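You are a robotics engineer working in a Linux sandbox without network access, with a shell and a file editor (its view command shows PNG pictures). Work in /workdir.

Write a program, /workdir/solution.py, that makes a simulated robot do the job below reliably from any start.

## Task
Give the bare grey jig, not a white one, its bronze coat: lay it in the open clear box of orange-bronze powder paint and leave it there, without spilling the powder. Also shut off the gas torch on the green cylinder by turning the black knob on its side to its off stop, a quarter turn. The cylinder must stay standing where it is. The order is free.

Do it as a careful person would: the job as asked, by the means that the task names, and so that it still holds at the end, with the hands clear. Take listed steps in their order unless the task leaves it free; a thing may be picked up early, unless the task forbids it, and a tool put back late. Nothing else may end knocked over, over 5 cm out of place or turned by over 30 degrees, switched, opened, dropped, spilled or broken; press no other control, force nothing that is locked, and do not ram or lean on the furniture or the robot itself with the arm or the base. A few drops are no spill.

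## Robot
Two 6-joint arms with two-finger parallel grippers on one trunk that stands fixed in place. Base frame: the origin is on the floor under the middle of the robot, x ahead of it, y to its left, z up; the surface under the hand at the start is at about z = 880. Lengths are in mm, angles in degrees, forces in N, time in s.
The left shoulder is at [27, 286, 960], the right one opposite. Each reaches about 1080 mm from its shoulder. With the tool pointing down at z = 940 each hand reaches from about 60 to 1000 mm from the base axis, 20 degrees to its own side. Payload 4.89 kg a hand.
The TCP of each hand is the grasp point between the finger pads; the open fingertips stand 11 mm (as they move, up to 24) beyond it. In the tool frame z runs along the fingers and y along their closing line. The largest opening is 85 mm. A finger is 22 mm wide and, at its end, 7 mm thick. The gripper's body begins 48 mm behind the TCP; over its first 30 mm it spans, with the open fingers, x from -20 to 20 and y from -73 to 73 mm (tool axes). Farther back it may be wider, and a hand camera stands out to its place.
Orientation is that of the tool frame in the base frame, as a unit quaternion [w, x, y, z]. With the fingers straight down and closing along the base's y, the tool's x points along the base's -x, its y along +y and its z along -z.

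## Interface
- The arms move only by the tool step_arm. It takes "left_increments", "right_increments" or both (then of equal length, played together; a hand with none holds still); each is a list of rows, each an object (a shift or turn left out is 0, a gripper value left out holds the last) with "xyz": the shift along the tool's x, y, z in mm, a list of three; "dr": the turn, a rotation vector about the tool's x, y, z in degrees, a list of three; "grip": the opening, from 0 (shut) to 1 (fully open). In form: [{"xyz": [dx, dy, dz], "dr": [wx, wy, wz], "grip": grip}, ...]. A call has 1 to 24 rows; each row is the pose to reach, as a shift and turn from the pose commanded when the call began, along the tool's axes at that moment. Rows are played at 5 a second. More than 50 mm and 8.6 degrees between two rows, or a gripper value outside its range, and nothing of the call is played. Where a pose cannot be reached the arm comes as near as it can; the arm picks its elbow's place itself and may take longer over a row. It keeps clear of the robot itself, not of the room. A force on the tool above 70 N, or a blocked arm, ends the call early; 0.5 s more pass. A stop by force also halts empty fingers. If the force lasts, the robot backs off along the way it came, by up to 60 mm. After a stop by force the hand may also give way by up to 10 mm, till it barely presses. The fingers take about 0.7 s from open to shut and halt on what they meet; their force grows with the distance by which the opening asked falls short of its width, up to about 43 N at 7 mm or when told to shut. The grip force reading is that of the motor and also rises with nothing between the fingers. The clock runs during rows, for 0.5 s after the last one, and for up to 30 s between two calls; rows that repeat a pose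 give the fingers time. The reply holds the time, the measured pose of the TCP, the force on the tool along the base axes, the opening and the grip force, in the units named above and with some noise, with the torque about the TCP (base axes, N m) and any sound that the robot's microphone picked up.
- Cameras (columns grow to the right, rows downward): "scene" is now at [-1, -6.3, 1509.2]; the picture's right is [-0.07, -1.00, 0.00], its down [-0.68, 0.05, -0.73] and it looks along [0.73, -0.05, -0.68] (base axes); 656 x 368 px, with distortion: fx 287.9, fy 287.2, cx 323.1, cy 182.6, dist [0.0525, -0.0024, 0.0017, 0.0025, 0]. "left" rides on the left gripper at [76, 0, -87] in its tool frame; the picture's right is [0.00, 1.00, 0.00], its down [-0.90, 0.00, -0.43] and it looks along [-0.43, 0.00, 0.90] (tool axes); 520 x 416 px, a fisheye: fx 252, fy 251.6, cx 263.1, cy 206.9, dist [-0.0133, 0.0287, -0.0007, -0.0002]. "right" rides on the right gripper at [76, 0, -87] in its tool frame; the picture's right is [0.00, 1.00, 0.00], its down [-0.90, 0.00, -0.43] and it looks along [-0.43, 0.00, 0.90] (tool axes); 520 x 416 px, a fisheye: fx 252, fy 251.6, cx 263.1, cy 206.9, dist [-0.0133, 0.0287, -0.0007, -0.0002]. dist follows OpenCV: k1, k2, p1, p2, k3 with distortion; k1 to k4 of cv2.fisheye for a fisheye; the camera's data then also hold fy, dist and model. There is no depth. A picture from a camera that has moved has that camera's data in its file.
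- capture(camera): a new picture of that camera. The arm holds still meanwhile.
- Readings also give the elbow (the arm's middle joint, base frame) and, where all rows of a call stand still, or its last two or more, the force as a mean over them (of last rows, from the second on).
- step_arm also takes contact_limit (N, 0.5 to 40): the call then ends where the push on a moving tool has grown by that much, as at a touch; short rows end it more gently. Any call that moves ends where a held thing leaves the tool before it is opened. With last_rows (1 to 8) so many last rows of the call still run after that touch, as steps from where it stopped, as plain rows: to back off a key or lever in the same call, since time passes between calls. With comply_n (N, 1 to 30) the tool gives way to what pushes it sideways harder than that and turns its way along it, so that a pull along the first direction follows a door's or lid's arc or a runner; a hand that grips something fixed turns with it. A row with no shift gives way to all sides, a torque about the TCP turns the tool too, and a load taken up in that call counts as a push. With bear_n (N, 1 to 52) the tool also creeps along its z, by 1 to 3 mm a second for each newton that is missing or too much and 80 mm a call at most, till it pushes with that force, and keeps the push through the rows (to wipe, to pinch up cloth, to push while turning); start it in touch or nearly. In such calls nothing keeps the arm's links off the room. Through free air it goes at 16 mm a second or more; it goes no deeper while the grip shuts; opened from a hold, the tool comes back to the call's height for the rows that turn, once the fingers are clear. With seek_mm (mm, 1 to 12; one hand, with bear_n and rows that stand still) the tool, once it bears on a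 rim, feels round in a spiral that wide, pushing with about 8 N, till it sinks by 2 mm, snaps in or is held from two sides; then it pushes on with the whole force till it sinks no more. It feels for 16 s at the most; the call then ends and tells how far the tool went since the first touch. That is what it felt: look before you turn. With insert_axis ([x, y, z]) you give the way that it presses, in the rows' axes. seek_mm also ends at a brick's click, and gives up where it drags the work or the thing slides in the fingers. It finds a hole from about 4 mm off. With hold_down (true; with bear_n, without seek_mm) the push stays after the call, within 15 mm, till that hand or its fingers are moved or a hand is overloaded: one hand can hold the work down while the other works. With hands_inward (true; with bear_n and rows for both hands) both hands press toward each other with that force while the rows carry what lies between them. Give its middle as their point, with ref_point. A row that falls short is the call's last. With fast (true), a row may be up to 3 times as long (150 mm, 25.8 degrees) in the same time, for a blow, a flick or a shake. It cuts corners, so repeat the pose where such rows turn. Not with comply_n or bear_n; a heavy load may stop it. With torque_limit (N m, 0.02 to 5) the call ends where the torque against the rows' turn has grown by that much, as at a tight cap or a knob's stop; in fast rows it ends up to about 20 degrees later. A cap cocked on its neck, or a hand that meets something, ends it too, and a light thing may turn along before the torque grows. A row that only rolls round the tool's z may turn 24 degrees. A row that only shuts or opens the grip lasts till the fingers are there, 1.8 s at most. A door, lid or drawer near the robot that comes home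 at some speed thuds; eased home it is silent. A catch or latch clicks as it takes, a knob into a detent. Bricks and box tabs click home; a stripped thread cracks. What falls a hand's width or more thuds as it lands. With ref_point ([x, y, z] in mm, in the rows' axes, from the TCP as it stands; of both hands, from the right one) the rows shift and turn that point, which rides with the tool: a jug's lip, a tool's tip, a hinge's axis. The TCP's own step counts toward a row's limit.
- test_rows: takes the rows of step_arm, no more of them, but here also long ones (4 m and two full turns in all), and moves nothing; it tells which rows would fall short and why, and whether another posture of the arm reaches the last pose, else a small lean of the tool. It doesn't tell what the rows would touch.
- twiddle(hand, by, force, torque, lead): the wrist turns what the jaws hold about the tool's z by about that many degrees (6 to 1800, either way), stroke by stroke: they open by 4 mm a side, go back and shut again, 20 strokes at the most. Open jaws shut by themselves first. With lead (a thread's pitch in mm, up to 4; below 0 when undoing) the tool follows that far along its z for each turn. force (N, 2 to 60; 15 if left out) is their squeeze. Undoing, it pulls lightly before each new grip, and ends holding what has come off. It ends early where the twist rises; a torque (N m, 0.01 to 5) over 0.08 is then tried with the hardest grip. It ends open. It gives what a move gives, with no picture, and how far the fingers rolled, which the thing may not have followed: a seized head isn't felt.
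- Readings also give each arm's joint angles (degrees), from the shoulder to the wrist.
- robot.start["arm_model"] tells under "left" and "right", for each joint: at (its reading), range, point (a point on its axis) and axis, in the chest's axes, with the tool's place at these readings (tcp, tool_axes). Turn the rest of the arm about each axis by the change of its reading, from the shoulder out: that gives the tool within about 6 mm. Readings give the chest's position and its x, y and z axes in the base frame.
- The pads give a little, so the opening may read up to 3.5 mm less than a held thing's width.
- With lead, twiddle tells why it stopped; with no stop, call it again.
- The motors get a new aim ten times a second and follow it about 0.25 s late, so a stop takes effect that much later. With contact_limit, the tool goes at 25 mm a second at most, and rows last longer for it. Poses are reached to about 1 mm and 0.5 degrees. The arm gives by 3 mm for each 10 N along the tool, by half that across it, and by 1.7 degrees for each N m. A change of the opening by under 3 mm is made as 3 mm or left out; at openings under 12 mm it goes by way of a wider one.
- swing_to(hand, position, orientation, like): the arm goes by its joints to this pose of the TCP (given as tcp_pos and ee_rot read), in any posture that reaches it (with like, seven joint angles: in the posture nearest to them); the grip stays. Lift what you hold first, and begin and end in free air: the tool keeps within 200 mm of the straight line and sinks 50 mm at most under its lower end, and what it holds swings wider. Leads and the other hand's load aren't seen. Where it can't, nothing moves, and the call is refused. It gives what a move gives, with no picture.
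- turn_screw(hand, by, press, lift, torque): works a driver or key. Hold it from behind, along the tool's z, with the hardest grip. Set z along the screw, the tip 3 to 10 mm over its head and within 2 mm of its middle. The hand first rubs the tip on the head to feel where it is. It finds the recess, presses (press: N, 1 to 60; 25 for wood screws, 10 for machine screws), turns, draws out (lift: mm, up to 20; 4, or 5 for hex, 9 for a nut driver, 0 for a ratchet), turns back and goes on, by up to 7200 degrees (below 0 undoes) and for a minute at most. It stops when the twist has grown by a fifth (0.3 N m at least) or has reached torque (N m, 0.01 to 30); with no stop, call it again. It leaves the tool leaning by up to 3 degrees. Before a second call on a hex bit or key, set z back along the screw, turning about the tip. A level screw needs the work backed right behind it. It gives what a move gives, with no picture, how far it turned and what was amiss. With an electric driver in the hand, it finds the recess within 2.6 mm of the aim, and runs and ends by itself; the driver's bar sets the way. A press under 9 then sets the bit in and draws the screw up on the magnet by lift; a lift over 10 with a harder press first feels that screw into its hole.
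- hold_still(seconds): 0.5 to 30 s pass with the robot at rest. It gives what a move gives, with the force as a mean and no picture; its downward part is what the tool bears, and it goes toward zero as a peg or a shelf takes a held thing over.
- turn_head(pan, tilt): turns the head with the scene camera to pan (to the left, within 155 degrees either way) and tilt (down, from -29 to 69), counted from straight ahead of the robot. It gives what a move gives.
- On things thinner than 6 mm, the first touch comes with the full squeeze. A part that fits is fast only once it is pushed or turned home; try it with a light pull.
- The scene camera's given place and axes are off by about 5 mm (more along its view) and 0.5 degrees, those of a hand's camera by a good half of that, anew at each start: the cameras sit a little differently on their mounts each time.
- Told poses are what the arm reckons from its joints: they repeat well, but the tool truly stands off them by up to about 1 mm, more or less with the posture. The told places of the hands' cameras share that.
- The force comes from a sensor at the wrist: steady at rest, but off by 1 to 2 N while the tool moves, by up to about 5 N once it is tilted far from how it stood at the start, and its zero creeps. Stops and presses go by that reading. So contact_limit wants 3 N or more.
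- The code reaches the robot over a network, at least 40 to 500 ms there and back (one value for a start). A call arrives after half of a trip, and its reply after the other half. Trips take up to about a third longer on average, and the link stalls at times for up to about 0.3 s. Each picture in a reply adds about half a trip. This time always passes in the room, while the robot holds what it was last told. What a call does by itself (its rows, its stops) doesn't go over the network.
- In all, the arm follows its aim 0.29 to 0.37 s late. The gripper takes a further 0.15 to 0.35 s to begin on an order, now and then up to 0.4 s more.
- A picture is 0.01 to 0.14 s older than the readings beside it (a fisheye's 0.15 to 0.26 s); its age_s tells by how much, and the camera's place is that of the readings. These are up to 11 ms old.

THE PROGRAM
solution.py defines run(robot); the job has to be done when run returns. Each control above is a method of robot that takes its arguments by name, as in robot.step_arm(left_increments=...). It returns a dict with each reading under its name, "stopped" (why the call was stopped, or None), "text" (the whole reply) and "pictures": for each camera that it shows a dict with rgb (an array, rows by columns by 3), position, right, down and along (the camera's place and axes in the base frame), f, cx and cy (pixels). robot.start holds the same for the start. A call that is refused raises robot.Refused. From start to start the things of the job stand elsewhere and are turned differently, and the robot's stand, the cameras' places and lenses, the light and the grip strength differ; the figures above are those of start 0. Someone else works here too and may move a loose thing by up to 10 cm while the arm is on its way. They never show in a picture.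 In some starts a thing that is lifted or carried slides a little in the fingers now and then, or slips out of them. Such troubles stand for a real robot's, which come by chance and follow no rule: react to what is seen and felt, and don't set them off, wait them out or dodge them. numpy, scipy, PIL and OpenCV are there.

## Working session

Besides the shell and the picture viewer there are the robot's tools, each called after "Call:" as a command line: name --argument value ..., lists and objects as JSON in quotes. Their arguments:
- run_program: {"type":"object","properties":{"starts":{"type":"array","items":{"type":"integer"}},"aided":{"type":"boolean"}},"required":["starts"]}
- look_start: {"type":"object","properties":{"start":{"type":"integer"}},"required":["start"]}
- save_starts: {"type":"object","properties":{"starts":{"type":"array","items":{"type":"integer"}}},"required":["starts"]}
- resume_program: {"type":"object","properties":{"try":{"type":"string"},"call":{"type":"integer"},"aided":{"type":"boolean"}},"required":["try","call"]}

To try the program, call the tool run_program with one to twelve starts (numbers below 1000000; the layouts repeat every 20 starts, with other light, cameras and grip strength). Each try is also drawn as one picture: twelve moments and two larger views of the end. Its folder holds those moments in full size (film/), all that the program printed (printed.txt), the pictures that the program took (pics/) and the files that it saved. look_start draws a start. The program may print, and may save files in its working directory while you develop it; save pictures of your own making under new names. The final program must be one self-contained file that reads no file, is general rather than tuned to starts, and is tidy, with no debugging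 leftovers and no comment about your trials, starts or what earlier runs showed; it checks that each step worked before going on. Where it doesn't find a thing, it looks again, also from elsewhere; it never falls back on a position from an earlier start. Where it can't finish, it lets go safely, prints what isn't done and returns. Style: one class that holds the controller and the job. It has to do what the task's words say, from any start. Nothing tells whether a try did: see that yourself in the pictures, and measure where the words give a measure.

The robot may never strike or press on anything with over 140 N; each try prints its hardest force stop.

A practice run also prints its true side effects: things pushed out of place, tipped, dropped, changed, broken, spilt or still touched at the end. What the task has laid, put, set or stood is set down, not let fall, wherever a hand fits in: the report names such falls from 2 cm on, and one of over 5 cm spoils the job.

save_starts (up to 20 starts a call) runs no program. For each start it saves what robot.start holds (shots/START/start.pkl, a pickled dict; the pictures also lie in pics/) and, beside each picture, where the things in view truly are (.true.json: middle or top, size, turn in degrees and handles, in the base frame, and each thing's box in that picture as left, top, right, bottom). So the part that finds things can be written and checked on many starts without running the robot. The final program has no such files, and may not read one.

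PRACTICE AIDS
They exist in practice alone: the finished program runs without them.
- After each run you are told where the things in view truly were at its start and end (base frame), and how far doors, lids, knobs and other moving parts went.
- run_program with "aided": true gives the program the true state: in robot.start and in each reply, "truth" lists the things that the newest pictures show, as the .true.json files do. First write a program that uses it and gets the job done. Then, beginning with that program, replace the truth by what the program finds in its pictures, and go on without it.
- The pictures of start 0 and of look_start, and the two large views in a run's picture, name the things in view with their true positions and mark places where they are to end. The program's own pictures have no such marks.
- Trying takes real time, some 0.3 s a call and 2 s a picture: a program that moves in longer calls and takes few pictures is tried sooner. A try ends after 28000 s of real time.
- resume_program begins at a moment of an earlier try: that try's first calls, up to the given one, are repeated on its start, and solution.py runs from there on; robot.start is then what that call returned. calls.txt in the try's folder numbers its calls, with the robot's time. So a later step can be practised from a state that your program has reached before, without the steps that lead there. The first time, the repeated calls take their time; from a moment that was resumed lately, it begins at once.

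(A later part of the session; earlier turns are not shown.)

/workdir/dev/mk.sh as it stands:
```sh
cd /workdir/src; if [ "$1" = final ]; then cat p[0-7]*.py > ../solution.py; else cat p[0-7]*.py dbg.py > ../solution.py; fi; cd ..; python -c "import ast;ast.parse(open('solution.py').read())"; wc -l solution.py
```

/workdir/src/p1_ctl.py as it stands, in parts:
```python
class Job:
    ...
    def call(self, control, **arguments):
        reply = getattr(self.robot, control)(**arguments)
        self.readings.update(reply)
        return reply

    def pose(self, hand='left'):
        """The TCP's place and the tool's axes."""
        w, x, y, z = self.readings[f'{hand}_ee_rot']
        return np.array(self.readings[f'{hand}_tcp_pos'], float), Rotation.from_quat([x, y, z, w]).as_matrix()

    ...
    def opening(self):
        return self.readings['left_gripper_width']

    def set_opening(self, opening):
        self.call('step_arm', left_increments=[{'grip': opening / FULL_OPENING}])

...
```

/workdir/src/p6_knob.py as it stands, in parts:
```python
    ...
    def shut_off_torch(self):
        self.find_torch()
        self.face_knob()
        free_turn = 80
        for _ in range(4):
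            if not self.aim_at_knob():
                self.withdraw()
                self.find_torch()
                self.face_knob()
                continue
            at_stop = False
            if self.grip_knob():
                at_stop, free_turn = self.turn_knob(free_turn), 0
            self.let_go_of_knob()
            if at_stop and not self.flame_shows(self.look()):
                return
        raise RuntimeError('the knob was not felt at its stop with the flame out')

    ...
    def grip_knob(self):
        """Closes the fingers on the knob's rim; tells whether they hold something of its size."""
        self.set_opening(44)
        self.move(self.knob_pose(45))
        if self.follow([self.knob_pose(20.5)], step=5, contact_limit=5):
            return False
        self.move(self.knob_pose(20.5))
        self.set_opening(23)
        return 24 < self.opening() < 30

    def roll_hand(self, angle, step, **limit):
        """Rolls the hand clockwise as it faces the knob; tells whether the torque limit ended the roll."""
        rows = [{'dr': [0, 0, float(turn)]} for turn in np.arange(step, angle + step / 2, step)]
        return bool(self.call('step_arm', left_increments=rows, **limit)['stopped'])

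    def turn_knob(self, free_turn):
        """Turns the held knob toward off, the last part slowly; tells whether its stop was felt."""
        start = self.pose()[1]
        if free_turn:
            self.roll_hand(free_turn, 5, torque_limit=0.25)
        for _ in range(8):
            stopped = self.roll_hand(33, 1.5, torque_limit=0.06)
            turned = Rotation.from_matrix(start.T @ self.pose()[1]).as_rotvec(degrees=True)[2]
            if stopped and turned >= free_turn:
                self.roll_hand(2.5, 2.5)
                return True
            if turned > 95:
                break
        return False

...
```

```bash
cd /workdir; grep -v 'fit_jig' runs/013_start1000/trace.txt | cut -c1-200; grep -v fit_jig runs/013_start118/trace.txt | sed -n '/pick_jig/,$p' | cut -c1-160
```

```text
cwd /workdir/runs/013_start1000
3 t8.6 p0 travel ([300.0, 520.0, 1280.0],0) -> None w 85.3
7 t16.2 p1 travel ([450.0, 150.0, 1100.0],0) -> None w 85.3
7 t16.2 p1 spot_cylinder  -> [775.0, -160.0, 880.0] w 85.3
8 t20.7 p1 travel ([530.7, -248.9, 1066.0],20) -> None w 85.3
15 t33.6 p3 refine_torch  -> {foot=[766.0, -154.3, 880.6] azimuth=104.27 knob=[760.5, -132.5, 1076.6] score=0.81} w 85.3
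15 t33.6 p3 fit_torch  -> {foot=[766.0, -154.3, 880.6] azimuth=104.27 knob=[760.5, -132.5, 1076.6] score=0.81} w 85.3
16 t36.9 p3 travel ([596.0, 95.7, 1200.6],-60) -> None w 85.3
17 t40.1 p3 swing  -> None w 85.3
27 t59.7 p6 refine_torch  -> {foot=[766.4, -153.8, 880.5] azimuth=104.81 knob=[760.6, -132.0, 1076.5] score=0.67} w 85.3
32 t72.7 p6 grip_knob  -> True w 25.8
33 t77.7 p6 roll_hand (80,5) -> False w 25.8
34 STOPPED stopped in row 15 (left hand): the held thing left the tool; the commanded pose is now the measured one
34 t83.0 p6 roll_hand (33,1.50) -> True w 25.2
35 t84.1 p6 roll_hand (2.50,2.50) -> False w 25.5
35 t84.1 p6 turn_knob  -> True w 25.5
41 t95.3 p7 flame_shows  -> False w 85.3
43 t101.0 p7 swing  -> None w 85.3
44 t103.3 p7 travel ([450.0, 150.0, 1100.0],0) -> None w 85.3
47 t110.1 p7 travel ([300.0, 520.0, 1280.0],0) -> None w 85.3
51 t117.5 p8 travel ([450.0, 150.0, 1100.0],0) -> None w 85.3
51 t117.5 p8 spot_box  -> {place=[835.0, -3.0, 896.6] yaw=-87.00 score=0.43} w 85.3
52 t121.7 p8 travel ([796.0, 19.5, 1030.6],-30) -> None w 85.3
54 t123.0 p9 spot_box  -> {place=[835.0, 0.0, 896.6] yaw=-81.00 score=0.86} w 85.3
54 t123.0 p9 find_box  -> {place=[835.0, 0.0, 896.6] yaw=-81.00 score=0.86} w 85.3
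55 t127.8 p9 travel ([488.0, 110.0, 1060.6],0) -> None w 85.3
58 t134.4 p10 travel ([399.5, 143.5, 960.6],0) -> None w 85.3
60 t135.8 p11 find_jig  -> {yaw=66.00 roll=-84 score=1.26 head=0.74 hook=0.88 place=[450.1, 145.1, 885.6] whiteness=-0.22 spread=30.53} w 85.3
62 t142.4 p11 travel ([450.1, 145.1, 944.6],66.00) -> None w 35.7
66 STOPPED stopped in row 9 (left hand): the force on the tool changed by as much as was asked; the commanded pose now lies on the row's line, as far along as the tool got
66 t148.5 p12 feel_down (-7) -> -1.75 w 35.7
71 t156.3 p12 pick_jig  -> True w 9.5
72 t159.4 p12 travel ([582.7, 93.4, 970.0],81.58) -> None w 9.5
SIM drop at [583.2  93.1 969.4]
76 t168.5 p12 travel ([537.2, 93.1, 1020.6],0) -> None w 0.0
80 t177.0 p13 travel ([663.2, 116.6, 960.6],0) -> None w 85.3
83 t182.4 p14 travel ([488.0, 110.0, 1060.6],0) -> None w 85.3
86 t188.9 p15 travel ([560.5, 165.5, 960.6],0) -> None w 85.3
88 t190.2 p16 find_jig  -> {yaw=-120.00 roll=-84 score=1.25 head=0.72 hook=0.89 place=[611.1, 165.9, 885.6] whiteness=-0.26 spread=25.99} w 85.3
90 t196.8 p16 travel ([611.1, 165.9, 944.6],60.00) -> None w 36.4
94 STOPPED stopped in row 9 (left hand): the force on the tool changed by as much as was asked; the commanded pose now lies on the row's line, as far along as the tool got
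94 t202.9 p17 feel_down (-7) -> -1.55 w 36.4
99 t210.9 p17 pick_jig  -> True w 17.7
101 t217.9 p17 travel ([735.1, 75.1, 961.6],-81.00) -> None w 9.5
104 t223.9 p17 travel ([838.1, -19.8, 978.6],-81.00) -> None w 9.5
107 t226.5 p18 spot_box  -> {place=[832.0, 0.0, 896.6] yaw=-81.00 score=0.92} w 9.5
108 t229.0 p18 travel ([829.3, 16.8, 978.6],-81.00) -> None w 9.5
109 STOPPED stopped in row 19 (left hand): the force on the tool changed by as much as was asked; the commanded pose now lies on the row's line, as far along as the tool go
109 t233.8 p18 feel_down (2) -> 3.95 w 9.5
111 t238.1 p18 lay_jig  -> True w 22.4
112 t241.6 p18 travel ([789.6, 24.5, 990.6],-30) -> None w 22.4
115 t244.8 p19 spot_box  -> {place=[836.5, 0.0, 896.6] yaw=-81.00 score=0.76} w 85.3
115 t244.8 p19 grey_in_powder  -> 133 w 85.3
115 t244.8 p19 jig_lies_in  -> True w 85.3
116 t249.6 p19 travel ([450.0, 150.0, 1100.0],0) -> None w 85.3
mounts [0.93, 0.83, 0.62, 0.65, 0.82, 0.8, 0.73, 0.84, 0.88, 0.85, 0.82, 0.84, 0.84, 0.83] [-3.0, -0.8, 4.5]
71 t137.4 p12 pick_jig  -> True w 17.7
72 t141.2 p12 travel ([734.9, 67.9, 960.3],-90.00) -> None w 17.7
74 t145.8 p12 travel ([851.5, -2.0, 960.3],-90.00) -> None w 17.7
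77 t148.2 p13 spot_box  -> {place=[851.5, 19.5, 895.3] yaw=-90.00 score=0.92} w 17.7
78 t150.3 p13 travel ([851.5, 36.5, 960.3],-90.00) -> None w 17.7
79 STOPPED stopped in row 15 (left hand): the force on the tool changed by as much as was asked; the commanded pose now lies on the row's line, as far along as 
79 t154.0 p13 feel_down (2) -> 5.93 w 17.7
81 t157.4 p13 lay_jig  -> True w 24.4
82 t160.4 p13 travel ([827.0, 61.9, 989.3],-60) -> None w 24.4
85 t163.5 p14 spot_box  -> {place=[851.5, 18.0, 895.3] yaw=-90.00 score=0.80} w 85.3
85 t163.5 p14 grey_in_powder  -> 98 w 85.3
85 t163.5 p14 jig_lies_in  -> True w 85.3
86 t168.2 p14 travel ([450.0, 150.0, 1100.0],0) -> None w 85.3
mounts [0.91, 0.83, 0.63, 0.64, 0.78, 0.78, 0.75, 0.86, 0.87, 0.59] [0.1, 1.3, -2.2]
```

View /workdir/runs/013_start1000/film.png

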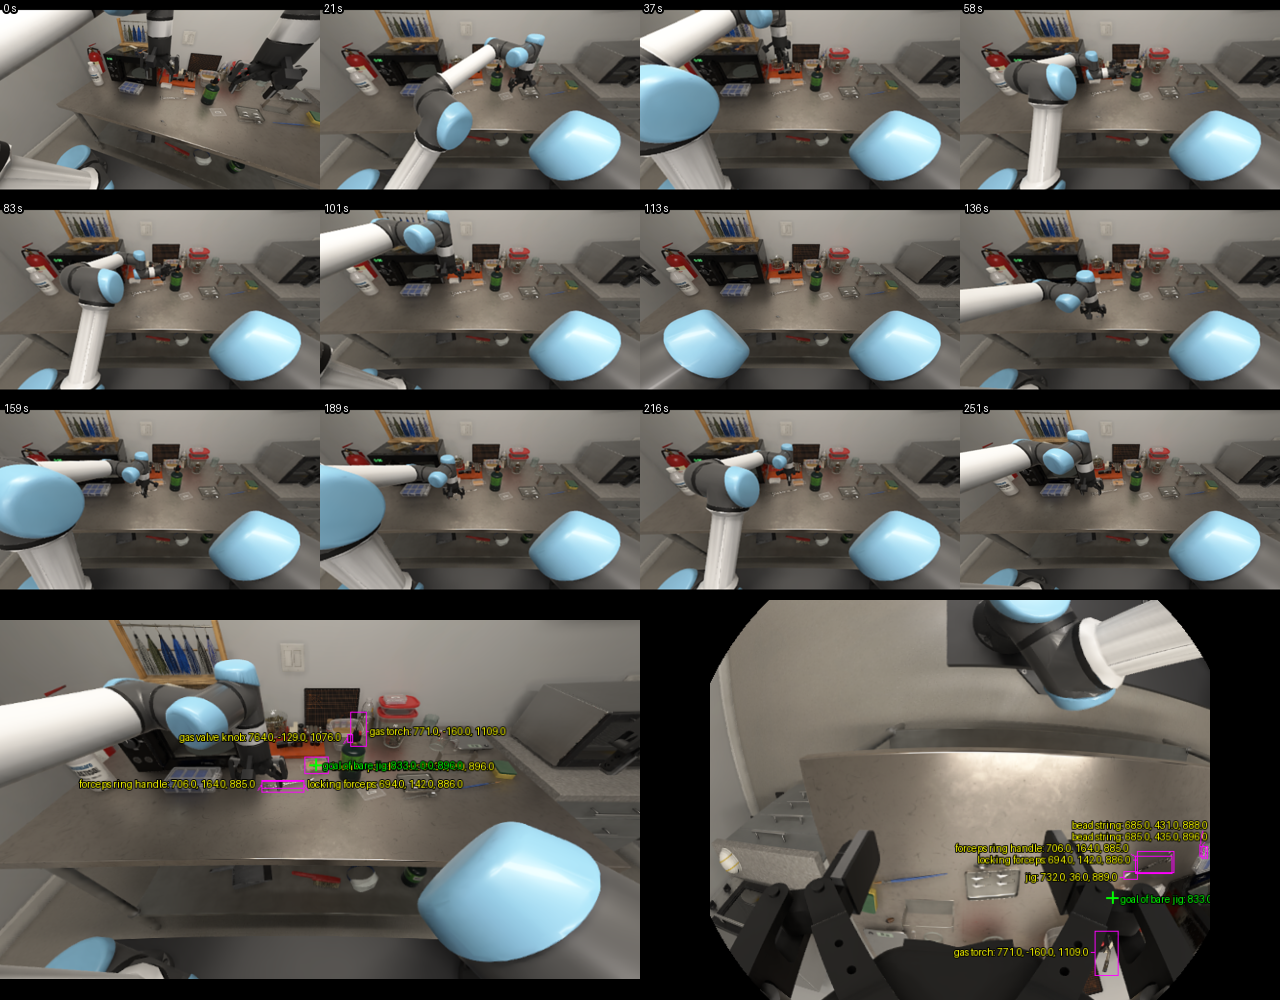

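```bash
cd /workdir; for d in runs/009_* runs/01[023]_*; do echo "$d $(grep -B0 -A6 'grip_knob' $d/trace.txt | grep 'STOPPED\|roll_hand\|grip_knob' | sed 's/(left hand)//; s/the commanded.*//; s/t[0-9.]* p[0-9]*//' | cut -c1-75 | tr '\n' '|')"; done; sed -n 30,40p runs/013_start1000/calls.txt | cut -c1-400
```

```text
runs/009_start101 32  grip_knob  -> True w 26.0|33  roll_hand (80,5) -> False w 26.0|34 STOPPED stopped in row 9 : the torque grew by the amount asked; |34  roll_hand (18,1.50) -> True w 26.0|35  roll_hand (2.50,2.50) -> False w 26.0|
runs/009_start104 32  grip_knob  -> True w 26.0|33  roll_hand (80,5) -> False w 26.0|34 STOPPED stopped in row 9 : the torque grew by the amount asked; |34  roll_hand (18,1.50) -> True w 26.0|35  roll_hand (2.50,2.50) -> False w 26.0|
runs/009_start105 32  grip_knob  -> True w 25.9|33  roll_hand (80,5) -> False w 25.9|34 STOPPED stopped in row 8 : the torque grew by the amount asked; |34  roll_hand (18,1.50) -> True w 25.9|35  roll_hand (2.50,2.50) -> False w 25.9|
runs/009_start106 32  grip_knob  -> True w 25.9|33  roll_hand (80,5) -> False w 25.9|34 STOPPED stopped in row 9 : the torque grew by the amount asked; |34  roll_hand (18,1.50) -> True w 25.9|35  roll_hand (2.50,2.50) -> False w 25.9|
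runs/009_start109 32  grip_knob  -> True w 26.0|33  roll_hand (80,5) -> False w 26.0|34 STOPPED stopped in row 9 : the torque grew by the amount asked; |34  roll_hand (18,1.50) -> True w 26.0|35  roll_hand (2.50,2.50) -> False w 26.0|
runs/009_start111 32  grip_knob  -> True w 26.0|33  roll_hand (80,5) -> False w 26.0|34 STOPPED stopped in row 9 : the torque grew by the amount asked; |34  roll_hand (18,1.50) -> True w 26.0|35  roll_hand (2.50,2.50) -> False w 26.0|
runs/009_start112 32  grip_knob  -> True w 25.9|33  roll_hand (80,5) -> False w 25.9|34  roll_hand (18,1.50) -> False w 25.6|35  roll_hand (18,1.50) -> False w 25.9|54  grip_knob  -> True w 25.9|55 STOPPED stopped in row 10 : the torque grew by the amount asked; |55  roll_hand (18,1.50) -> True w 25.6|56  roll_hand (2.50,2.50) -> False w 25.6|
runs/009_start113 32  grip_knob  -> True w 26.0|33  roll_hand (80,5) -> False w 26.0|34 STOPPED stopped in row 9 : the torque grew by the amount asked; |34  roll_hand (18,1.50) -> True w 26.0|35  roll_hand (2.50,2.50) -> False w 26.0|
runs/009_start114 32  grip_knob  -> True w 26.0|33  roll_hand (80,5) -> False w 26.0|34 STOPPED stopped in row 9 : the torque grew by the amount asked; |34  roll_hand (18,1.50) -> True w 26.0|35  roll_hand (2.50,2.50) -> False w 26.0|
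runs/009_start116 32  grip_knob  -> True w 25.9|33  roll_hand (80,5) -> False w 25.9|34 STOPPED stopped in row 8 : the torque grew by the amount asked; |34  roll_hand (18,1.50) -> True w 25.9|35  roll_hand (2.50,2.50) -> False w 25.9|
runs/010_start112 32  grip_knob  -> True w 25.9|33  roll_hand (80,5) -> False w 25.9|34 STOPPED stopped in row 17 : the torque grew by the amount asked; |34  roll_hand (33,1.50) -> True w 25.6|35  roll_hand (2.50,2.50) -> False w 25.6|
runs/010_start116 32  grip_knob  -> True w 25.9|33  roll_hand (80,5) -> False w 25.9|34 STOPPED stopped in row 8 : the torque grew by the amount asked; |34  roll_hand (33,1.50) -> True w 25.9|35  roll_hand (2.50,2.50) -> False w 25.9|
runs/010_start121 32  grip_knob  -> True w 26.0|33  roll_hand (80,5) -> False w 26.0|34 STOPPED stopped in row 9 : the torque grew by the amount asked; |34  roll_hand (33,1.50) -> True w 26.0|35  roll_hand (2.50,2.50) -> False w 26.0|
runs/010_start122 32  grip_knob  -> True w 26.0|33  roll_hand (80,5) -> False w 26.0|34 STOPPED stopped in row 9 : the torque grew by the amount asked; |34  roll_hand (33,1.50) -> True w 26.0|35  roll_hand (2.50,2.50) -> False w 26.0|
runs/010_start123 32  grip_knob  -> True w 25.9|33  roll_hand (80,5) -> False w 25.9|34 STOPPED stopped in row 9 : the torque grew by the amount asked; |34  roll_hand (33,1.50) -> True w 25.9|35  roll_hand (2.50,2.50) -> False w 25.9|
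runs/010_start127 32  grip_knob  -> True w 26.0|33  roll_hand (80,5) -> False w 26.0|34 STOPPED stopped in row 9 : the torque grew by the amount asked; |34  roll_hand (33,1.50) -> True w 26.0|35  roll_hand (2.50,2.50) -> False w 26.0|
runs/010_start128 32  grip_knob  -> True w 26.0|33  roll_hand (80,5) -> False w 26.0|34 STOPPED stopped in row 9 : the torque grew by the amount asked; |34  roll_hand (33,1.50) -> True w 26.0|35  roll_hand (2.50,2.50) -> False w 26.0|
runs/010_start134 32  grip_knob  -> True w 26.0|33  roll_hand (80,5) -> False w 26.0|34 STOPPED stopped in row 10 : the torque grew by the amount asked; |34  roll_hand (33,1.50) -> True w 26.0|35  roll_hand (2.50,2.50) -> False w 25.5|
runs/012_start110 32  grip_knob  -> True w 25.9|33  roll_hand (80,5) -> False w 25.9|34 STOPPED stopped in row 9 : the torque grew by the amount asked; |34  roll_hand (33,1.50) -> True w 25.9|35  roll_hand (2.50,2.50) -> False w 25.9|
runs/012_start115 32  grip_knob  -> True w 26.0|33  roll_hand (80,5) -> False w 26.0|34 STOPPED stopped in row 8 : the torque grew by the amount asked; |34  roll_hand (33,1.50) -> True w 26.0|35  roll_hand (2.50,2.50) -> False w 26.0|
runs/012_start117 32  grip_knob  -> True w 26.1|33  roll_hand (80,5) -> False w 26.1|34 STOPPED stopped in row 9 : the torque grew by the amount asked; |34  roll_hand (33,1.50) -> True w 26.1|35  roll_hand (2.50,2.50) -> False w 26.1|
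runs/012_start118 32  grip_knob  -> True w 26.1|33  roll_hand (80,5) -> False w 26.1|34 STOPPED stopped in row 8 : the torque grew by the amount asked; |34  roll_hand (33,1.50) -> True w 26.1|35  roll_hand (2.50,2.50) -> False w 26.1|
runs/012_start119 32  grip_knob  -> True w 25.9|33  roll_hand (80,5) -> False w 25.9|34 STOPPED stopped in row 8 : the torque grew by the amount asked; |34  roll_hand (33,1.50) -> True w 25.9|35  roll_hand (2.50,2.50) -> False w 25.9|
runs/012_start127 32  grip_knob  -> True w 26.0|33  roll_hand (80,5) -> False w 26.0|34 STOPPED stopped in row 9 : the torque grew by the amount asked; |34  roll_hand (33,1.50) -> True w 26.0|35  roll_hand (2.50,2.50) -> False w 26.0|
runs/013_start1000 32  grip_knob  -> True w 25.8|33  roll_hand (80,5) -> False w 25.8|34 STOPPED stopped in row 15 : the held thing left the tool; |34  roll_hand (33,1.50) -> True w 25.2|35  roll_hand (2.50,2.50) -> False w 25.5|
runs/013_start118 32  grip_knob  -> True w 26.1|33  roll_hand (80,5) -> False w 26.1|34 STOPPED stopped in row 9 : the torque grew by the amount asked; |34  roll_hand (33,1.50) -> True w 26.1|35  roll_hand (2.50,2.50) -> False w 26.1|
30 65.5 s step_arm
31 66.8 s step_arm
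32 72.7 s step_arm
33 77.7 s step_arm
34 83.0 s step_arm
35 84.1 s step_arm
36 86.4 s step_arm
37 88.3 s step_arm
38 92.3 s step_arm
39 94.0 s step_arm
40 95.3 s hold_still
```

```bash
cd /workdir; cat > solution.py <<'E'
import numpy as np
from scipy.spatial.transform import Rotation
def run(robot):
    def show(tag, r, truth=True):
        w,x,y,z=r['left_ee_rot']; R=Rotation.from_quat([x,y,z,w]).as_matrix()
        s=f"{tag} roll {Rotation.from_matrix(R0.T@R).as_rotvec(degrees=True).round(1)} p {r['left_tcp_pos']} F {r['left_ft_force']} Tz {R[:,2]@r['left_ft_torque']:.3f} T {r['left_ft_torque']} w {r['left_gripper_width']} g {r['left_gripper_force']}"
        if truth:
            t=robot.capture(camera='left').get('truth',[])
            t=t['things'] if isinstance(t,dict) else t
            for k in t:
                if k['name'] in('gas valve knob',): s+=f" knob {k['now']} {k['centre']} {k['axis']}"
                if k['name'] in('propane cylinder',): s+=f" cyl {k['centre']} tilt {k['tilt']}"
        print(s, (r['stopped'] or '')[:60])
    r=robot.start; w,x,y,z=r['left_ee_rot']; R0=Rotation.from_quat([x,y,z,w]).as_matrix()
    show('start',r)
    for i in range(4):
        show('fast',robot.step_arm(left_increments=[{'dr':[0,0,a]} for a in (5,10,15,20)]))
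    for i in range(12):
        show('slow',robot.step_arm(left_increments=[{'dr':[0,0,2.0]}]))
E
```

```text
(no output)
```

Call:
resume_program --try "013_start1000" --call 32 --aided true

```text
start 1000: the program ran to its end; ended at 102 s after 33 calls; force stops 0; side effects: torch valve is still touched; picture: runs/014_start1000/film.png
truly, at the start (base frame, mm): bare jig middle [439.0, 129.0, 883.0], turned 63.0 degrees; bronze powder box middle [833.0, 0.0, 896.0], turned -81.0 degrees; gas valve knob middle [761.0, -132.0, 1076.0], turned to 90.0 degrees (shut 0.0, open 180.0)
truly, at the end (base frame, mm): bare jig middle [439.0, 129.0, 883.0], turned 63.0 degrees; bronze powder box middle [833.0, 0.0, 896.0], turned -81.0 degrees; gas valve knob middle [764.0, -130.0, 1077.0], turned to -0.0 degrees (shut 0.0, open 180.0); gas torch middle [771.0, -162.0, 1110.0], turned -78.0 degrees; igniter button middle [763.0, -168.0, 1096.0], slid to -0.0 (shut 0.0, open 5.0); propane cylinder middle [769.0, -151.0, 963.0], turned -78.0 degrees; powder box latch middle [843.0, -65.0, 891.0], turned to 115.0 degrees (shut 0.0, open 115.0); jig middle [732.0, 36.0, 889.0], turned -76.0 degrees; bronze powder box lid middle [665.0, -230.0, 881.0], turned -70.0 degrees; sand tub middle [1033.0, -151.0, 936.0], turned -85.0 degrees; locking forceps middle [694.0, 142.0, 886.0], turned -76.0 degrees; forceps ring handle middle [706.0, 164.0, 885.0], turned to 0.0 degrees (shut 0.0, open 24.0); jig middle [713.0, -398.0, 887.0], turned -89.0 degrees; jig middle [682.0, -400.0, 887.0], turned -85.0 degrees; injector plunger middle [1060.0, 23.0, 906.0], slid to -0.0 (shut 0.0, open 125.0); jig tray middle [720.0, -435.0, 887.0], turned -86.0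 degrees
truly, parts that move: gas valve knob turns from 0 (shut) to 180 (open) degrees: 90 at the start, -0 to 90 on the way, -0 at the end; forceps ring handle turns from 0 (shut) to 24 (open) degrees: 0 at the start, 0 to 0 on the way, 0 at the end; injector plunger slides from 0 (shut) to 125 (open) mm: -0 at the start, -0 to -0 on the way, -0 at the end; igniter button slides from 0 (shut) to 5 (open) mm: -0 at the start, -0 to -0 on the way, -0 at the end; powder box latch turns from 0 (shut) to 115 (open) degrees: 115 at the start, 115 to 115 on the way, 115 at the end
] tilt 0 
slow roll [-0.1 -0.1 81.7] p [755.1, -112.2, 1076.4] F [2.1, -0.9, -3.0] Tz 0.087 T [-0.42, -0.2, -0.33] w 25.5 g 4.9 knob 9.8 [761.0, -131.0, 1076.0] [-0.25, 0.97, 0.0] cyl [767.0, -153.0, 963.0] tilt 0 
slow roll [-0.2 -0.1 83.8] p [755.1, -112.2, 1076.4] F [2.5, -1.0, -2.8] Tz 0.088 T [-0.38, -0.19, -0.38] w 25.8 g 4.4 knob 8.1 [761.0, -131.0, 1076.0] [-0.25, 0.97, 0.0] cyl [767.0, -153.0, 963.0] tilt 0 
slow roll [-0.1  0.1 85.8] p [755.1, -112.1, 1076.3] F [2.3, -0.4, -3.2] Tz 0.094 T [-0.47, -0.22, -0.37] w 25.5 g 4.6 knob 6.5 [761.0, -131.0, 1076.0] [-0.25, 0.97, 0.0] cyl [767.0, -153.0, 963.0] tilt 0 
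slow roll [-0.2  0.1 88. ] p [755.0, -112.2, 1076.3] F [2.2, -0.8, -3.3] Tz 0.102 T [-0.44, -0.22, -0.36] w 25.5 g 4.9 knob 4.8 [761.0, -131.0, 1076.0] [-0.25, 0.97, 0.0] cyl [767.0, -153.0, 963.0] tilt 0 
slow roll [ 0.2 -0.2 89.7] p [755.0, -112.0, 1076.3] F [3.0, 0.0, -2.9] Tz 0.079 T [-0.4, -0.19, -0.3] w 25.5 g 5.3 knob 3.9 [762.0, -131.0, 1076.0] [-0.24, 0.97, 0.0] cyl [767.0, -153.0, 963.0] tilt 0 
slow roll [ 0.  -0.3 92. ] p [754.9, -112.0, 1076.3] F [2.6, -0.2, -3.0] Tz 0.095 T [-0.42, -0.21, -0.41] w 25.5 g 4.8 knob 3.2 [762.0, -131.0, 1076.0] [-0.24, 0.97, 0.0] cyl [767.0, -153.0, 963.0] tilt 0 
slow roll [-0.  -0.1 93.9] p [755.2, -112.0, 1076.3] F [2.3, -0.6, -3.3] Tz 0.078 T [-0.45, -0.2, -0.36] w 25.5 g 5.0 knob 2.7 [762.0, -131.0, 1076.0] [-0.23, 0.97, 0.0] cyl [768.0, -153.0, 963.0] tilt 0 
slow roll [-0.2 -0.3 95.8] p [755.1, -112.1, 1076.5] F [2.8, -1.2, -5.2] Tz 0.089 T [-0.34, -0.18, -0.35] w 25.5 g 4.4 knob 2.1 [763.0, -131.0, 1076.0] [-0.23, 0.97, 0.0] cyl [768.0, -153.0, 963.0] tilt 0 
slow roll [ 0.2  0.1 97.7] p [755.2, -111.9, 1076.2] F [2.4, 0.0, -3.1] Tz 0.107 T [-0.37, -0.21, -0.4] w 25.2 g 3.9 knob 1.6 [763.0, -131.0, 1076.0] [-0.23, 0.97, 0.0] cyl [768.0, -153.0, 963.0] tilt 0 
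slow roll [-0.2 -0.1 99.8] p [755.3, -112.1, 1076.5] F [2.6, 0.0, -3.4] Tz 0.039 T [-0.38, -0.14, -0.36] w 25.2 g 4.4 knob 0.6 [763.0, -131.0, 1077.0] [-0.22, 0.97, 0.01] cyl [768.0, -152.0, 963.0] tilt 0 
slow roll [ -0.2  -0.2 101.8] p [755.5, -111.6, 1076.0] F [2.8, 0.4, -3.3] Tz 0.027 T [-0.43, -0.14, -0.45] w 25.2 g 4.3 knob -0.0 [764.0, -130.0, 1076.0] [-0.22, 0.98, 0.01] cyl [768.0, -152.0, 963.0] tilt 0 
slow roll [-1.000e-01  0.000e+00  1.037e+02] p [755.6, -111.8, 1076.1] F [2.9, -0.8, -11.5] Tz 0.032 T [-0.37, -0.13, -0.38] w 25.2 g 3.7 knob -0.0 [764.0, -130.0, 1077.0] [-0.21, 0.98, 0.01] cyl [769.0, -151.0, 963.0] tilt 1
```

```bash
cd /workdir; cut -c1-230 runs/014_start1000/printed.txt | head -6; grep -c . runs/014_start1000/printed.txt; ls runs/014_start1000/pics | head -30
```

```text
start roll [0. 0. 0.] p [755.0, -112.4, 1076.6] F [2.7, -0.1, -3.0] Tz 0.089 T [-0.52, -0.23, -0.33] w 25.8 g 4.3 knob 90.0 [761.0, -132.0, 1076.0] [-0.26, 0.97, 0.0] cyl [766.0, -154.0, 963.0] tilt 0 
fast roll [ 0.1  0.2 19.8] p [754.9, -112.5, 1076.6] F [1.1, 1.1, -3.0] Tz 0.053 T [-0.54, -0.2, -0.41] w 25.8 g 4.4 knob 70.3 [761.0, -132.0, 1076.0] [-0.26, 0.97, 0.0] cyl [767.0, -154.0, 963.0] tilt 0 
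fast roll [-0.3  0.2 39.7] p [755.1, -112.2, 1076.5] F [1.8, 0.1, -2.8] Tz 0.111 T [-0.44, -0.23, -0.4] w 25.8 g 4.7 knob 50.7 [761.0, -131.0, 1076.0] [-0.25, 0.97, 0.0] cyl [767.0, -154.0, 963.0] tilt 0 
fast roll [-0.   0.  59.8] p [755.2, -112.1, 1076.4] F [2.9, -0.3, -2.8] Tz 0.133 T [-0.5, -0.27, -0.36] w 25.8 g 4.5 knob 30.9 [761.0, -131.0, 1076.0] [-0.25, 0.97, 0.0] cyl [767.0, -154.0, 963.0] tilt 0 
fast roll [ 0.   0.1 79.7] p [755.2, -112.1, 1076.3] F [2.4, -0.8, -3.7] Tz 0.088 T [-0.56, -0.24, -0.31] w 25.8 g 4.9 knob 11.4 [761.0, -131.0, 1076.0] [-0.25, 0.97, 0.0] cyl [767.0, -154.0, 963.0] tilt 0 
slow roll [-0.1 -0.1 81.7] p [755.1, -112.2, 1076.4] F [2.1, -0.9, -3.0] Tz 0.087 T [-0.42, -0.2, -0.33] w 25.5 g 4.9 knob 9.8 [761.0, -131.0, 1076.0] [-0.25, 0.97, 0.0] cyl [767.0, -153.0, 963.0] tilt 0 
17
044_left.json
044_left.png
046_left.json
046_left.png
048_left.json
048_left.png
051_left.json
051_left.png
053_left.json
053_left.png
055_left.json
055_left.png
058_left.json
058_left.png
060_left.json
060_left.png
062_left.json
062_left.png
064_left.json
064_left.png
067_left.json
067_left.png
069_left.json
069_left.png
071_left.json
071_left.png
074_left.json
074_left.png
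076_left.json
076_left.png
```

```bash
cd /workdir; cat > solution.py <<'E'
import numpy as np
from scipy.spatial.transform import Rotation
def run(robot):
    out=open('probe.txt','w')
    def show(tag, r, truth=True):
        w,x,y,z=r['left_ee_rot']; R=Rotation.from_quat([x,y,z,w]).as_matrix()
        s=f"{tag} roll {Rotation.from_matrix(R0.T@R).as_rotvec(degrees=True)[2]:.1f} p {r['left_tcp_pos']} F {r['left_ft_force']} Tz {R[:,2]@r['left_ft_torque']:.3f} w {r['left_gripper_width']} g {r['left_gripper_force']}"
        if truth:
            t=robot.capture(camera='left').get('truth',[])
            t=t['things'] if isinstance(t,dict) else t
            for k in t:
                if k['name'] in('gas valve knob',): s+=f" knob {k['now']} {k['centre']} {k['axis']}"
                if k['name'] in('propane cylinder',): s+=f" cyl {k['centre']} tilt {k['tilt']}"
        print(s, (r['stopped'] or '')[:60],file=out,flush=True)
    r=robot.start; w,x,y,z=r['left_ee_rot']; R0=Rotation.from_quat([x,y,z,w]).as_matrix()
    show('start',r)
    show('grip',robot.step_arm(left_increments=[{'grip':19.5/85}]))
    show('fast',robot.step_arm(left_increments=[{'dr':[0,0,a]} for a in range(5,81,5)]))
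    for i in range(9):
        show('slow',robot.step_arm(left_increments=[{'dr':[0,0,2.0]}]))
E
```

```text
(no output)
```

Call:
resume_program --try "013_start1000" --call 31 --aided true

```text
start 1000: the program ran to its end; ended at 90 s after 23 calls; force stops 0; side effects: torch valve is still touched; picture: runs/015_start1000/film.png
truly, at the start (base frame, mm): bare jig middle [439.0, 129.0, 883.0], turned 63.0 degrees; bronze powder box middle [833.0, 0.0, 896.0], turned -81.0 degrees; gas valve knob middle [761.0, -132.0, 1076.0], turned to 90.0 degrees (shut 0.0, open 180.0)
truly, at the end (base frame, mm): bare jig middle [439.0, 129.0, 883.0], turned 63.0 degrees; bronze powder box middle [833.0, 0.0, 896.0], turned -81.0 degrees; gas valve knob middle [763.0, -131.0, 1076.0], turned to -0.0 degrees (shut 0.0, open 180.0); gas torch middle [771.0, -162.0, 1109.0], turned -76.0 degrees; igniter button middle [764.0, -169.0, 1096.0], slid to -0.0 (shut 0.0, open 5.0); propane cylinder middle [769.0, -153.0, 963.0], turned -76.0 degrees; powder box latch middle [843.0, -65.0, 891.0], turned to 115.0 degrees (shut 0.0, open 115.0); jig middle [732.0, 36.0, 889.0], turned -76.0 degrees; bronze powder box lid middle [665.0, -230.0, 881.0], turned -70.0 degrees; sand tub middle [1033.0, -151.0, 936.0], turned -85.0 degrees; locking forceps middle [694.0, 142.0, 886.0], turned -76.0 degrees; forceps ring handle middle [706.0, 164.0, 885.0], turned to 0.0 degrees (shut 0.0, open 24.0); jig middle [713.0, -398.0, 887.0], turned -89.0 degrees; jig middle [682.0, -400.0, 887.0], turned -85.0 degrees; jig tray middle [720.0, -435.0, 887.0], turned -86.0 degrees; pearl white powder box lid middle [866.0, 223.0, 903.0], turned -86.0 degrees
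truly, parts that move: gas valve knob turns from 0 (shut) to 180 (open) degrees: 90 at the start, -0 to 90 on the way, -0 at the end; forceps ring handle turns from 0 (shut) to 24 (open) degrees: 0 at the start, 0 to 0 on the way, 0 at the end; injector plunger slides from 0 (shut) to 125 (open) mm: -0 at the start, -0 to -0 on the way, -0 at the end; igniter button slides from 0 (shut) to 5 (open) mm: -0 at the start, -0 to -0 on the way, -0 at the end; powder box latch turns from 0 (shut) to 115 (open) degrees: 115 at the start, 115 to 115 on the way, 115 at the end
```

Call:
resume_program --try "013_start118" --call 31 --aided true

```text
start 118: the program ran to its end; ended at 80 s after 23 calls; force stops 0; side effects: torch valve is still touched; picture: runs/016_start118/film.png
truly, at the start (base frame, mm): bare jig middle [538.0, -5.0, 883.0], turned 94.0 degrees; bronze powder box middle [852.0, 20.0, 896.0], turned -90.0 degrees; gas valve knob middle [761.0, -82.0, 1076.0], turned to 90.0 degrees (shut 0.0, open 180.0); igniter button middle [762.0, -119.0, 1096.0], slid to -0.0 (shut 0.0, open 5.0); gas torch middle [769.0, -112.0, 1109.0], turned -75.0 degrees; locking forceps middle [694.0, 192.0, 886.0], turned -76.0 degrees; forceps ring handle middle [706.0, 214.0, 885.0], turned to 0.0 degrees (shut 0.0, open 24.0); bronze powder box lid middle [665.0, -180.0, 881.0], turned -70.0 degrees; bead string middle [685.0, 485.0, 896.0], turned -89.0 degrees; bead string middle [685.0, 481.0, 888.0], turned -89.0 degrees; bead string middle [686.0, 494.0, 896.0], turned -89.0 degrees; propane cylinder middle [767.0, -104.0, 963.0], turned -75.0 degrees; microwave door middle [817.0, 547.0, 1026.0], turned to 0.0 degrees (shut 0.0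, open 100.0); bead string middle [746.0, 486.0, 896.0], turned -89.0 degrees; bead string middle [746.0, 495.0, 896.0], turned -89.0 degrees; bead string middle [748.0, 482.0, 888.0], turned -89.0 degrees
truly, at the end (base frame, mm): bare jig middle [538.0, -5.0, 883.0], turned 94.0 degrees; bronze powder box middle [852.0, 20.0, 896.0], turned -90.0 degrees; gas valve knob middle [761.0, -81.0, 1076.0], turned to -0.0 degrees (shut 0.0, open 180.0); gas torch middle [770.0, -112.0, 1109.0], turned -75.0 degrees; igniter button middle [762.0, -119.0, 1096.0], slid to -0.0 (shut 0.0, open 5.0); propane cylinder middle [767.0, -104.0, 963.0], turned -75.0 degrees; powder box latch middle [851.0, -46.0, 891.0], turned to 115.0 degrees (shut 0.0, open 115.0); jig middle [732.0, 86.0, 889.0], turned -76.0 degrees; bronze powder box lid middle [665.0, -180.0, 881.0], turned -70.0 degrees; sand tub middle [1033.0, -101.0, 936.0], turned -85.0 degrees; locking forceps middle [694.0, 192.0, 886.0], turned -76.0 degrees; forceps ring handle middle [706.0, 214.0, 885.0], turned to 0.0 degrees (shut 0.0, open 24.0); jig middle [713.0, -348.0, 887.0], turned -89.0 degrees; jig middle [682.0, -350.0, 887.0], turned -85.0 degrees; injector plunger middle [1056.0, 47.0, 906.0], slid to -0.0 (shut 0.0, open 125.0); injector plunger middle [1060.0, 73.0, 906.0], slid to -0.0 (shut 0.0, open 125.0)
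truly, parts that move: gas valve knob turns from 0 (shut) to 180 (open) degrees: 90 at the start, -0 to 90 on the way, -0 at the end; igniter button slides from 0 (shut) to 5 (open) mm: -0 at the start, -0 to -0 on the way, -0 at the end; forceps ring handle turns from 0 (shut) to 24 (open) degrees: 0 at the start, 0 to 0 on the way, 0 at the end; microwave door turns from 0 (shut) to 100 (open) degrees: 0 at the start, 0 to 0 on the way, 0 at the end; bead box lid turns from 0 (shut) to 110 (open) degrees: -0 at the start, -0 to -0 on the way, -0 at the end; injector plunger slides from 0 (shut) to 125 (open) mm: -0 at the start, -0 to -0 on the way, -0 at the end; powder box latch turns from 0 (shut) to 115 (open) degrees: 115 at the start, 115 to 115 on the way, 115 at the end
```

```bash
cd /workdir; cat runs/01[56]_*/probe.txt
```

```text
start roll 0.0 p [755.0, -112.5, 1076.6] F [2.7, 0.1, -2.5] Tz 0.093 w 44.5 g 0.0 knob 90.0 [761.0, -132.0, 1076.0] [-0.26, 0.97, 0.0] cyl [767.0, -154.0, 963.0] tilt 0 
grip roll 0.0 p [755.0, -112.4, 1076.6] F [2.7, -0.1, -3.0] Tz 0.092 w 25.8 g 20.0 knob 90.0 [761.0, -132.0, 1076.0] [-0.26, 0.97, 0.0] cyl [767.0, -154.0, 963.0] tilt 0 
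fast roll 80.0 p [755.0, -112.1, 1076.3] F [2.1, -0.1, -3.2] Tz 0.120 w 25.8 g 21.2 knob 10.2 [761.0, -131.0, 1076.0] [-0.26, 0.96, 0.0] cyl [767.0, -153.0, 963.0] tilt 0 
slow roll 82.0 p [755.0, -112.1, 1076.3] F [2.5, 0.1, -3.2] Tz 0.113 w 25.8 g 20.4 knob 8.0 [761.0, -131.0, 1076.0] [-0.26, 0.96, 0.0] cyl [767.0, -153.0, 963.0] tilt 0 
slow roll 83.8 p [755.1, -112.2, 1076.3] F [2.6, -0.6, -2.5] Tz 0.085 w 25.8 g 20.1 knob 6.3 [761.0, -131.0, 1076.0] [-0.26, 0.96, 0.0] cyl [767.0, -153.0, 963.0] tilt 0 
slow roll 85.9 p [755.2, -112.1, 1076.3] F [2.7, -0.3, -3.0] Tz 0.092 w 25.8 g 20.2 knob 4.2 [761.0, -131.0, 1076.0] [-0.26, 0.96, 0.0] cyl [767.0, -153.0, 963.0] tilt 0 
slow roll 87.8 p [755.2, -112.1, 1076.3] F [3.1, -0.5, -4.7] Tz 0.095 w 25.8 g 20.1 knob 2.3 [761.0, -131.0, 1076.0] [-0.26, 0.97, 0.0] cyl [767.0, -153.0, 963.0] tilt 0 
slow roll 89.9 p [755.4, -111.8, 1076.1] F [2.0, -0.3, -3.4] Tz 0.096 w 25.8 g 20.2 knob 0.2 [761.0, -131.0, 1076.0] [-0.26, 0.97, 0.0] cyl [767.0, -153.0, 963.0] tilt 0 
slow roll 91.6 p [755.1, -111.9, 1076.0] F [2.4, -1.2, -4.7] Tz -0.099 w 25.8 g 19.8 knob -0.0 [761.0, -131.0, 1076.0] [-0.26, 0.97, 0.0] cyl [767.0, -153.0, 963.0] tilt 0 
slow roll 93.6 p [755.1, -111.8, 1076.2] F [2.3, -0.9, -3.3] Tz -0.094 w 25.5 g 20.5 knob -0.0 [762.0, -131.0, 1076.0] [-0.26, 0.97, 0.0] cyl [768.0, -153.0, 963.0] tilt 0 
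slow roll 95.5 p [755.2, -111.5, 1075.9] F [2.4, -0.1, -2.6] Tz -0.071 w 25.5 g 19.6 knob -0.0 [762.0, -130.0, 1076.0] [-0.25, 0.97, 0.0] cyl [768.0, -153.0, 963.0] tilt 0 
slow roll 97.5 p [755.6, -112.3, 1076.2] F [2.8, -0.7, -3.3] Tz -0.036 w 25.5 g 20.6 knob -0.0 [763.0, -131.0, 1076.0] [-0.24, 0.97, 0.0] cyl [769.0, -153.0, 963.0] tilt 0 
start roll 0.0 p [756.7, -62.1, 1076.0] F [2.2, 2.6, -4.2] Tz 0.065 w 44.4 g 0.1 knob 90.0 [761.0, -82.0, 1076.0] [-0.26, 0.97, 0.0] cyl [767.0, -104.0, 963.0] tilt 0 
grip roll -0.0 p [755.8, -62.0, 1075.9] F [2.0, 2.2, -3.8] Tz 0.065 w 26.1 g 31.3 knob 89.6 [761.0, -82.0, 1076.0] [-0.26, 0.97, 0.0] cyl [767.0, -104.0, 963.0] tilt 0 
fast roll 79.7 p [755.8, -61.8, 1076.0] F [0.1, 2.2, -3.0] Tz 0.030 w 26.1 g 31.3 knob 9.9 [761.0, -81.0, 1076.0] [-0.26, 0.96, 0.0] cyl [767.0, -104.0, 963.0] tilt 0 
slow roll 81.7 p [755.7, -61.8, 1076.0] F [3.3, 1.7, -3.0] Tz 0.041 w 26.1 g 31.1 knob 7.9 [761.0, -81.0, 1076.0] [-0.27, 0.96, 0.0] cyl [767.0, -104.0, 963.0] tilt 0 
slow roll 83.6 p [755.8, -61.8, 1076.0] F [0.2, 2.7, -2.5] Tz 0.038 w 26.1 g 31.2 knob 5.9 [761.0, -81.0, 1076.0] [-0.27, 0.96, 0.0] cyl [767.0, -104.0, 963.0] tilt 0 
slow roll 85.8 p [755.8, -61.8, 1076.0] F [2.8, 2.1, -2.4] Tz 0.049 w 26.1 g 31.0 knob 3.7 [761.0, -81.0, 1076.0] [-0.27, 0.96, 0.0] cyl [767.0, -104.0, 963.0] tilt 0 
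slow roll 87.8 p [755.7, -61.7, 1076.0] F [3.6, 2.4, -2.5] Tz 0.051 w 26.1 g 32.1 knob 1.7 [761.0, -81.0, 1076.0] [-0.27, 0.96, 0.0] cyl [767.0, -103.0, 963.0] tilt 0 
slow roll 89.6 p [755.7, -61.8, 1076.0] F [3.2, 2.2, -2.5] Tz -0.119 w 26.1 g 30.7 knob -0.0 [761.0, -81.0, 1076.0] [-0.27, 0.96, 0.0] cyl [767.0, -103.0, 963.0] tilt 0 
slow roll 91.1 p [756.1, -61.9, 1075.8] F [2.8, 2.8, -2.7] Tz -0.333 w 26.1 g 31.8 knob -0.0 [761.0, -81.0, 1076.0] [-0.26, 0.96, 0.0] cyl [767.0, -104.0, 963.0] tilt 0 
slow roll 93.1 p [756.1, -61.9, 1075.9] F [2.9, 2.4, -3.6] Tz -0.333 w 26.1 g 30.8 knob -0.0 [761.0, -81.0, 1076.0] [-0.27, 0.96, 0.0] cyl [767.0, -104.0, 963.0] tilt 0 
slow roll 95.4 p [756.2, -61.9, 1075.9] F [2.2, 2.4, -3.2] Tz -0.252 w 25.5 g 30.4 knob -0.0 [761.0, -81.0, 1076.0] [-0.27, 0.96, 0.0] cyl [767.0, -104.0, 963.0] tilt 0 
slow roll 97.4 p [756.2, -61.9, 1075.9] F [2.0, 2.4, -3.8] Tz -0.240 w 25.5 g 30.8 knob -0.0 [761.0, -81.0, 1076.0] [-0.27, 0.96, 0.0] cyl [767.0, -104.0, 963.0] tilt 0 
```

```bash
cd /workdir; python - <<'E'
def sub(path, old, new):
    s=open(path).read(); assert s.count(old)==1, (path, old, s.count(old))
    open(path,'w').write(s.replace(old,new))
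sub('src/p6_knob.py','''        self.set_opening(23)
        return 24 < self.opening() < 30
''','''        self.set_opening(20)
        return 23 < self.opening() < 30
''')
sub('src/p6_knob.py','''        return bool(self.call('step_arm', left_increments=rows, **limit)['stopped'])
''','''        return 'torque' in (self.call('step_arm', left_increments=rows, **limit)['stopped'] or '')
''')
sub('src/p6_knob.py','''    def turn_knob(self, free_turn):
        """Turns the held knob toward off, the last part slowly; tells whether its stop was felt."""
        start = self.pose()[1]
        if free_turn:
            self.roll_hand(free_turn, 5, torque_limit=0.25)
        for _ in range(8):
            stopped = self.roll_hand(33, 1.5, torque_limit=0.06)
            turned = Rotation.from_matrix(start.T @ self.pose()[1]).as_rotvec(degrees=True)[2]
            if stopped and turned >= free_turn:
                self.roll_hand(2.5, 2.5)
                return True
''','''    def turn_knob(self, least_turn):
        """Turns the held knob toward off, the last part slowly; tells whether it met its stop after least_turn."""
        start = self.pose()[1]
        if least_turn:
            self.roll_hand(least_turn - 7, 5, torque_limit=0.25)
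        for _ in range(8):
            stopped = self.roll_hand(21, 1.5, torque_limit=0.08)
            turned = Rotation.from_matrix(start.T @ self.pose()[1]).as_rotvec(degrees=True)[2]
            if stopped and turned >= least_turn:
                return True
''')
sub('src/p6_knob.py','''        free_turn = 80
''','''        least_turn = 87
''')
sub('src/p6_knob.py','''                at_stop, free_turn = self.turn_knob(free_turn), 0
''','''                at_stop, least_turn = self.turn_knob(least_turn), 0
''')
E
sh dev/mk.sh
```

```text
1024 solution.py
```

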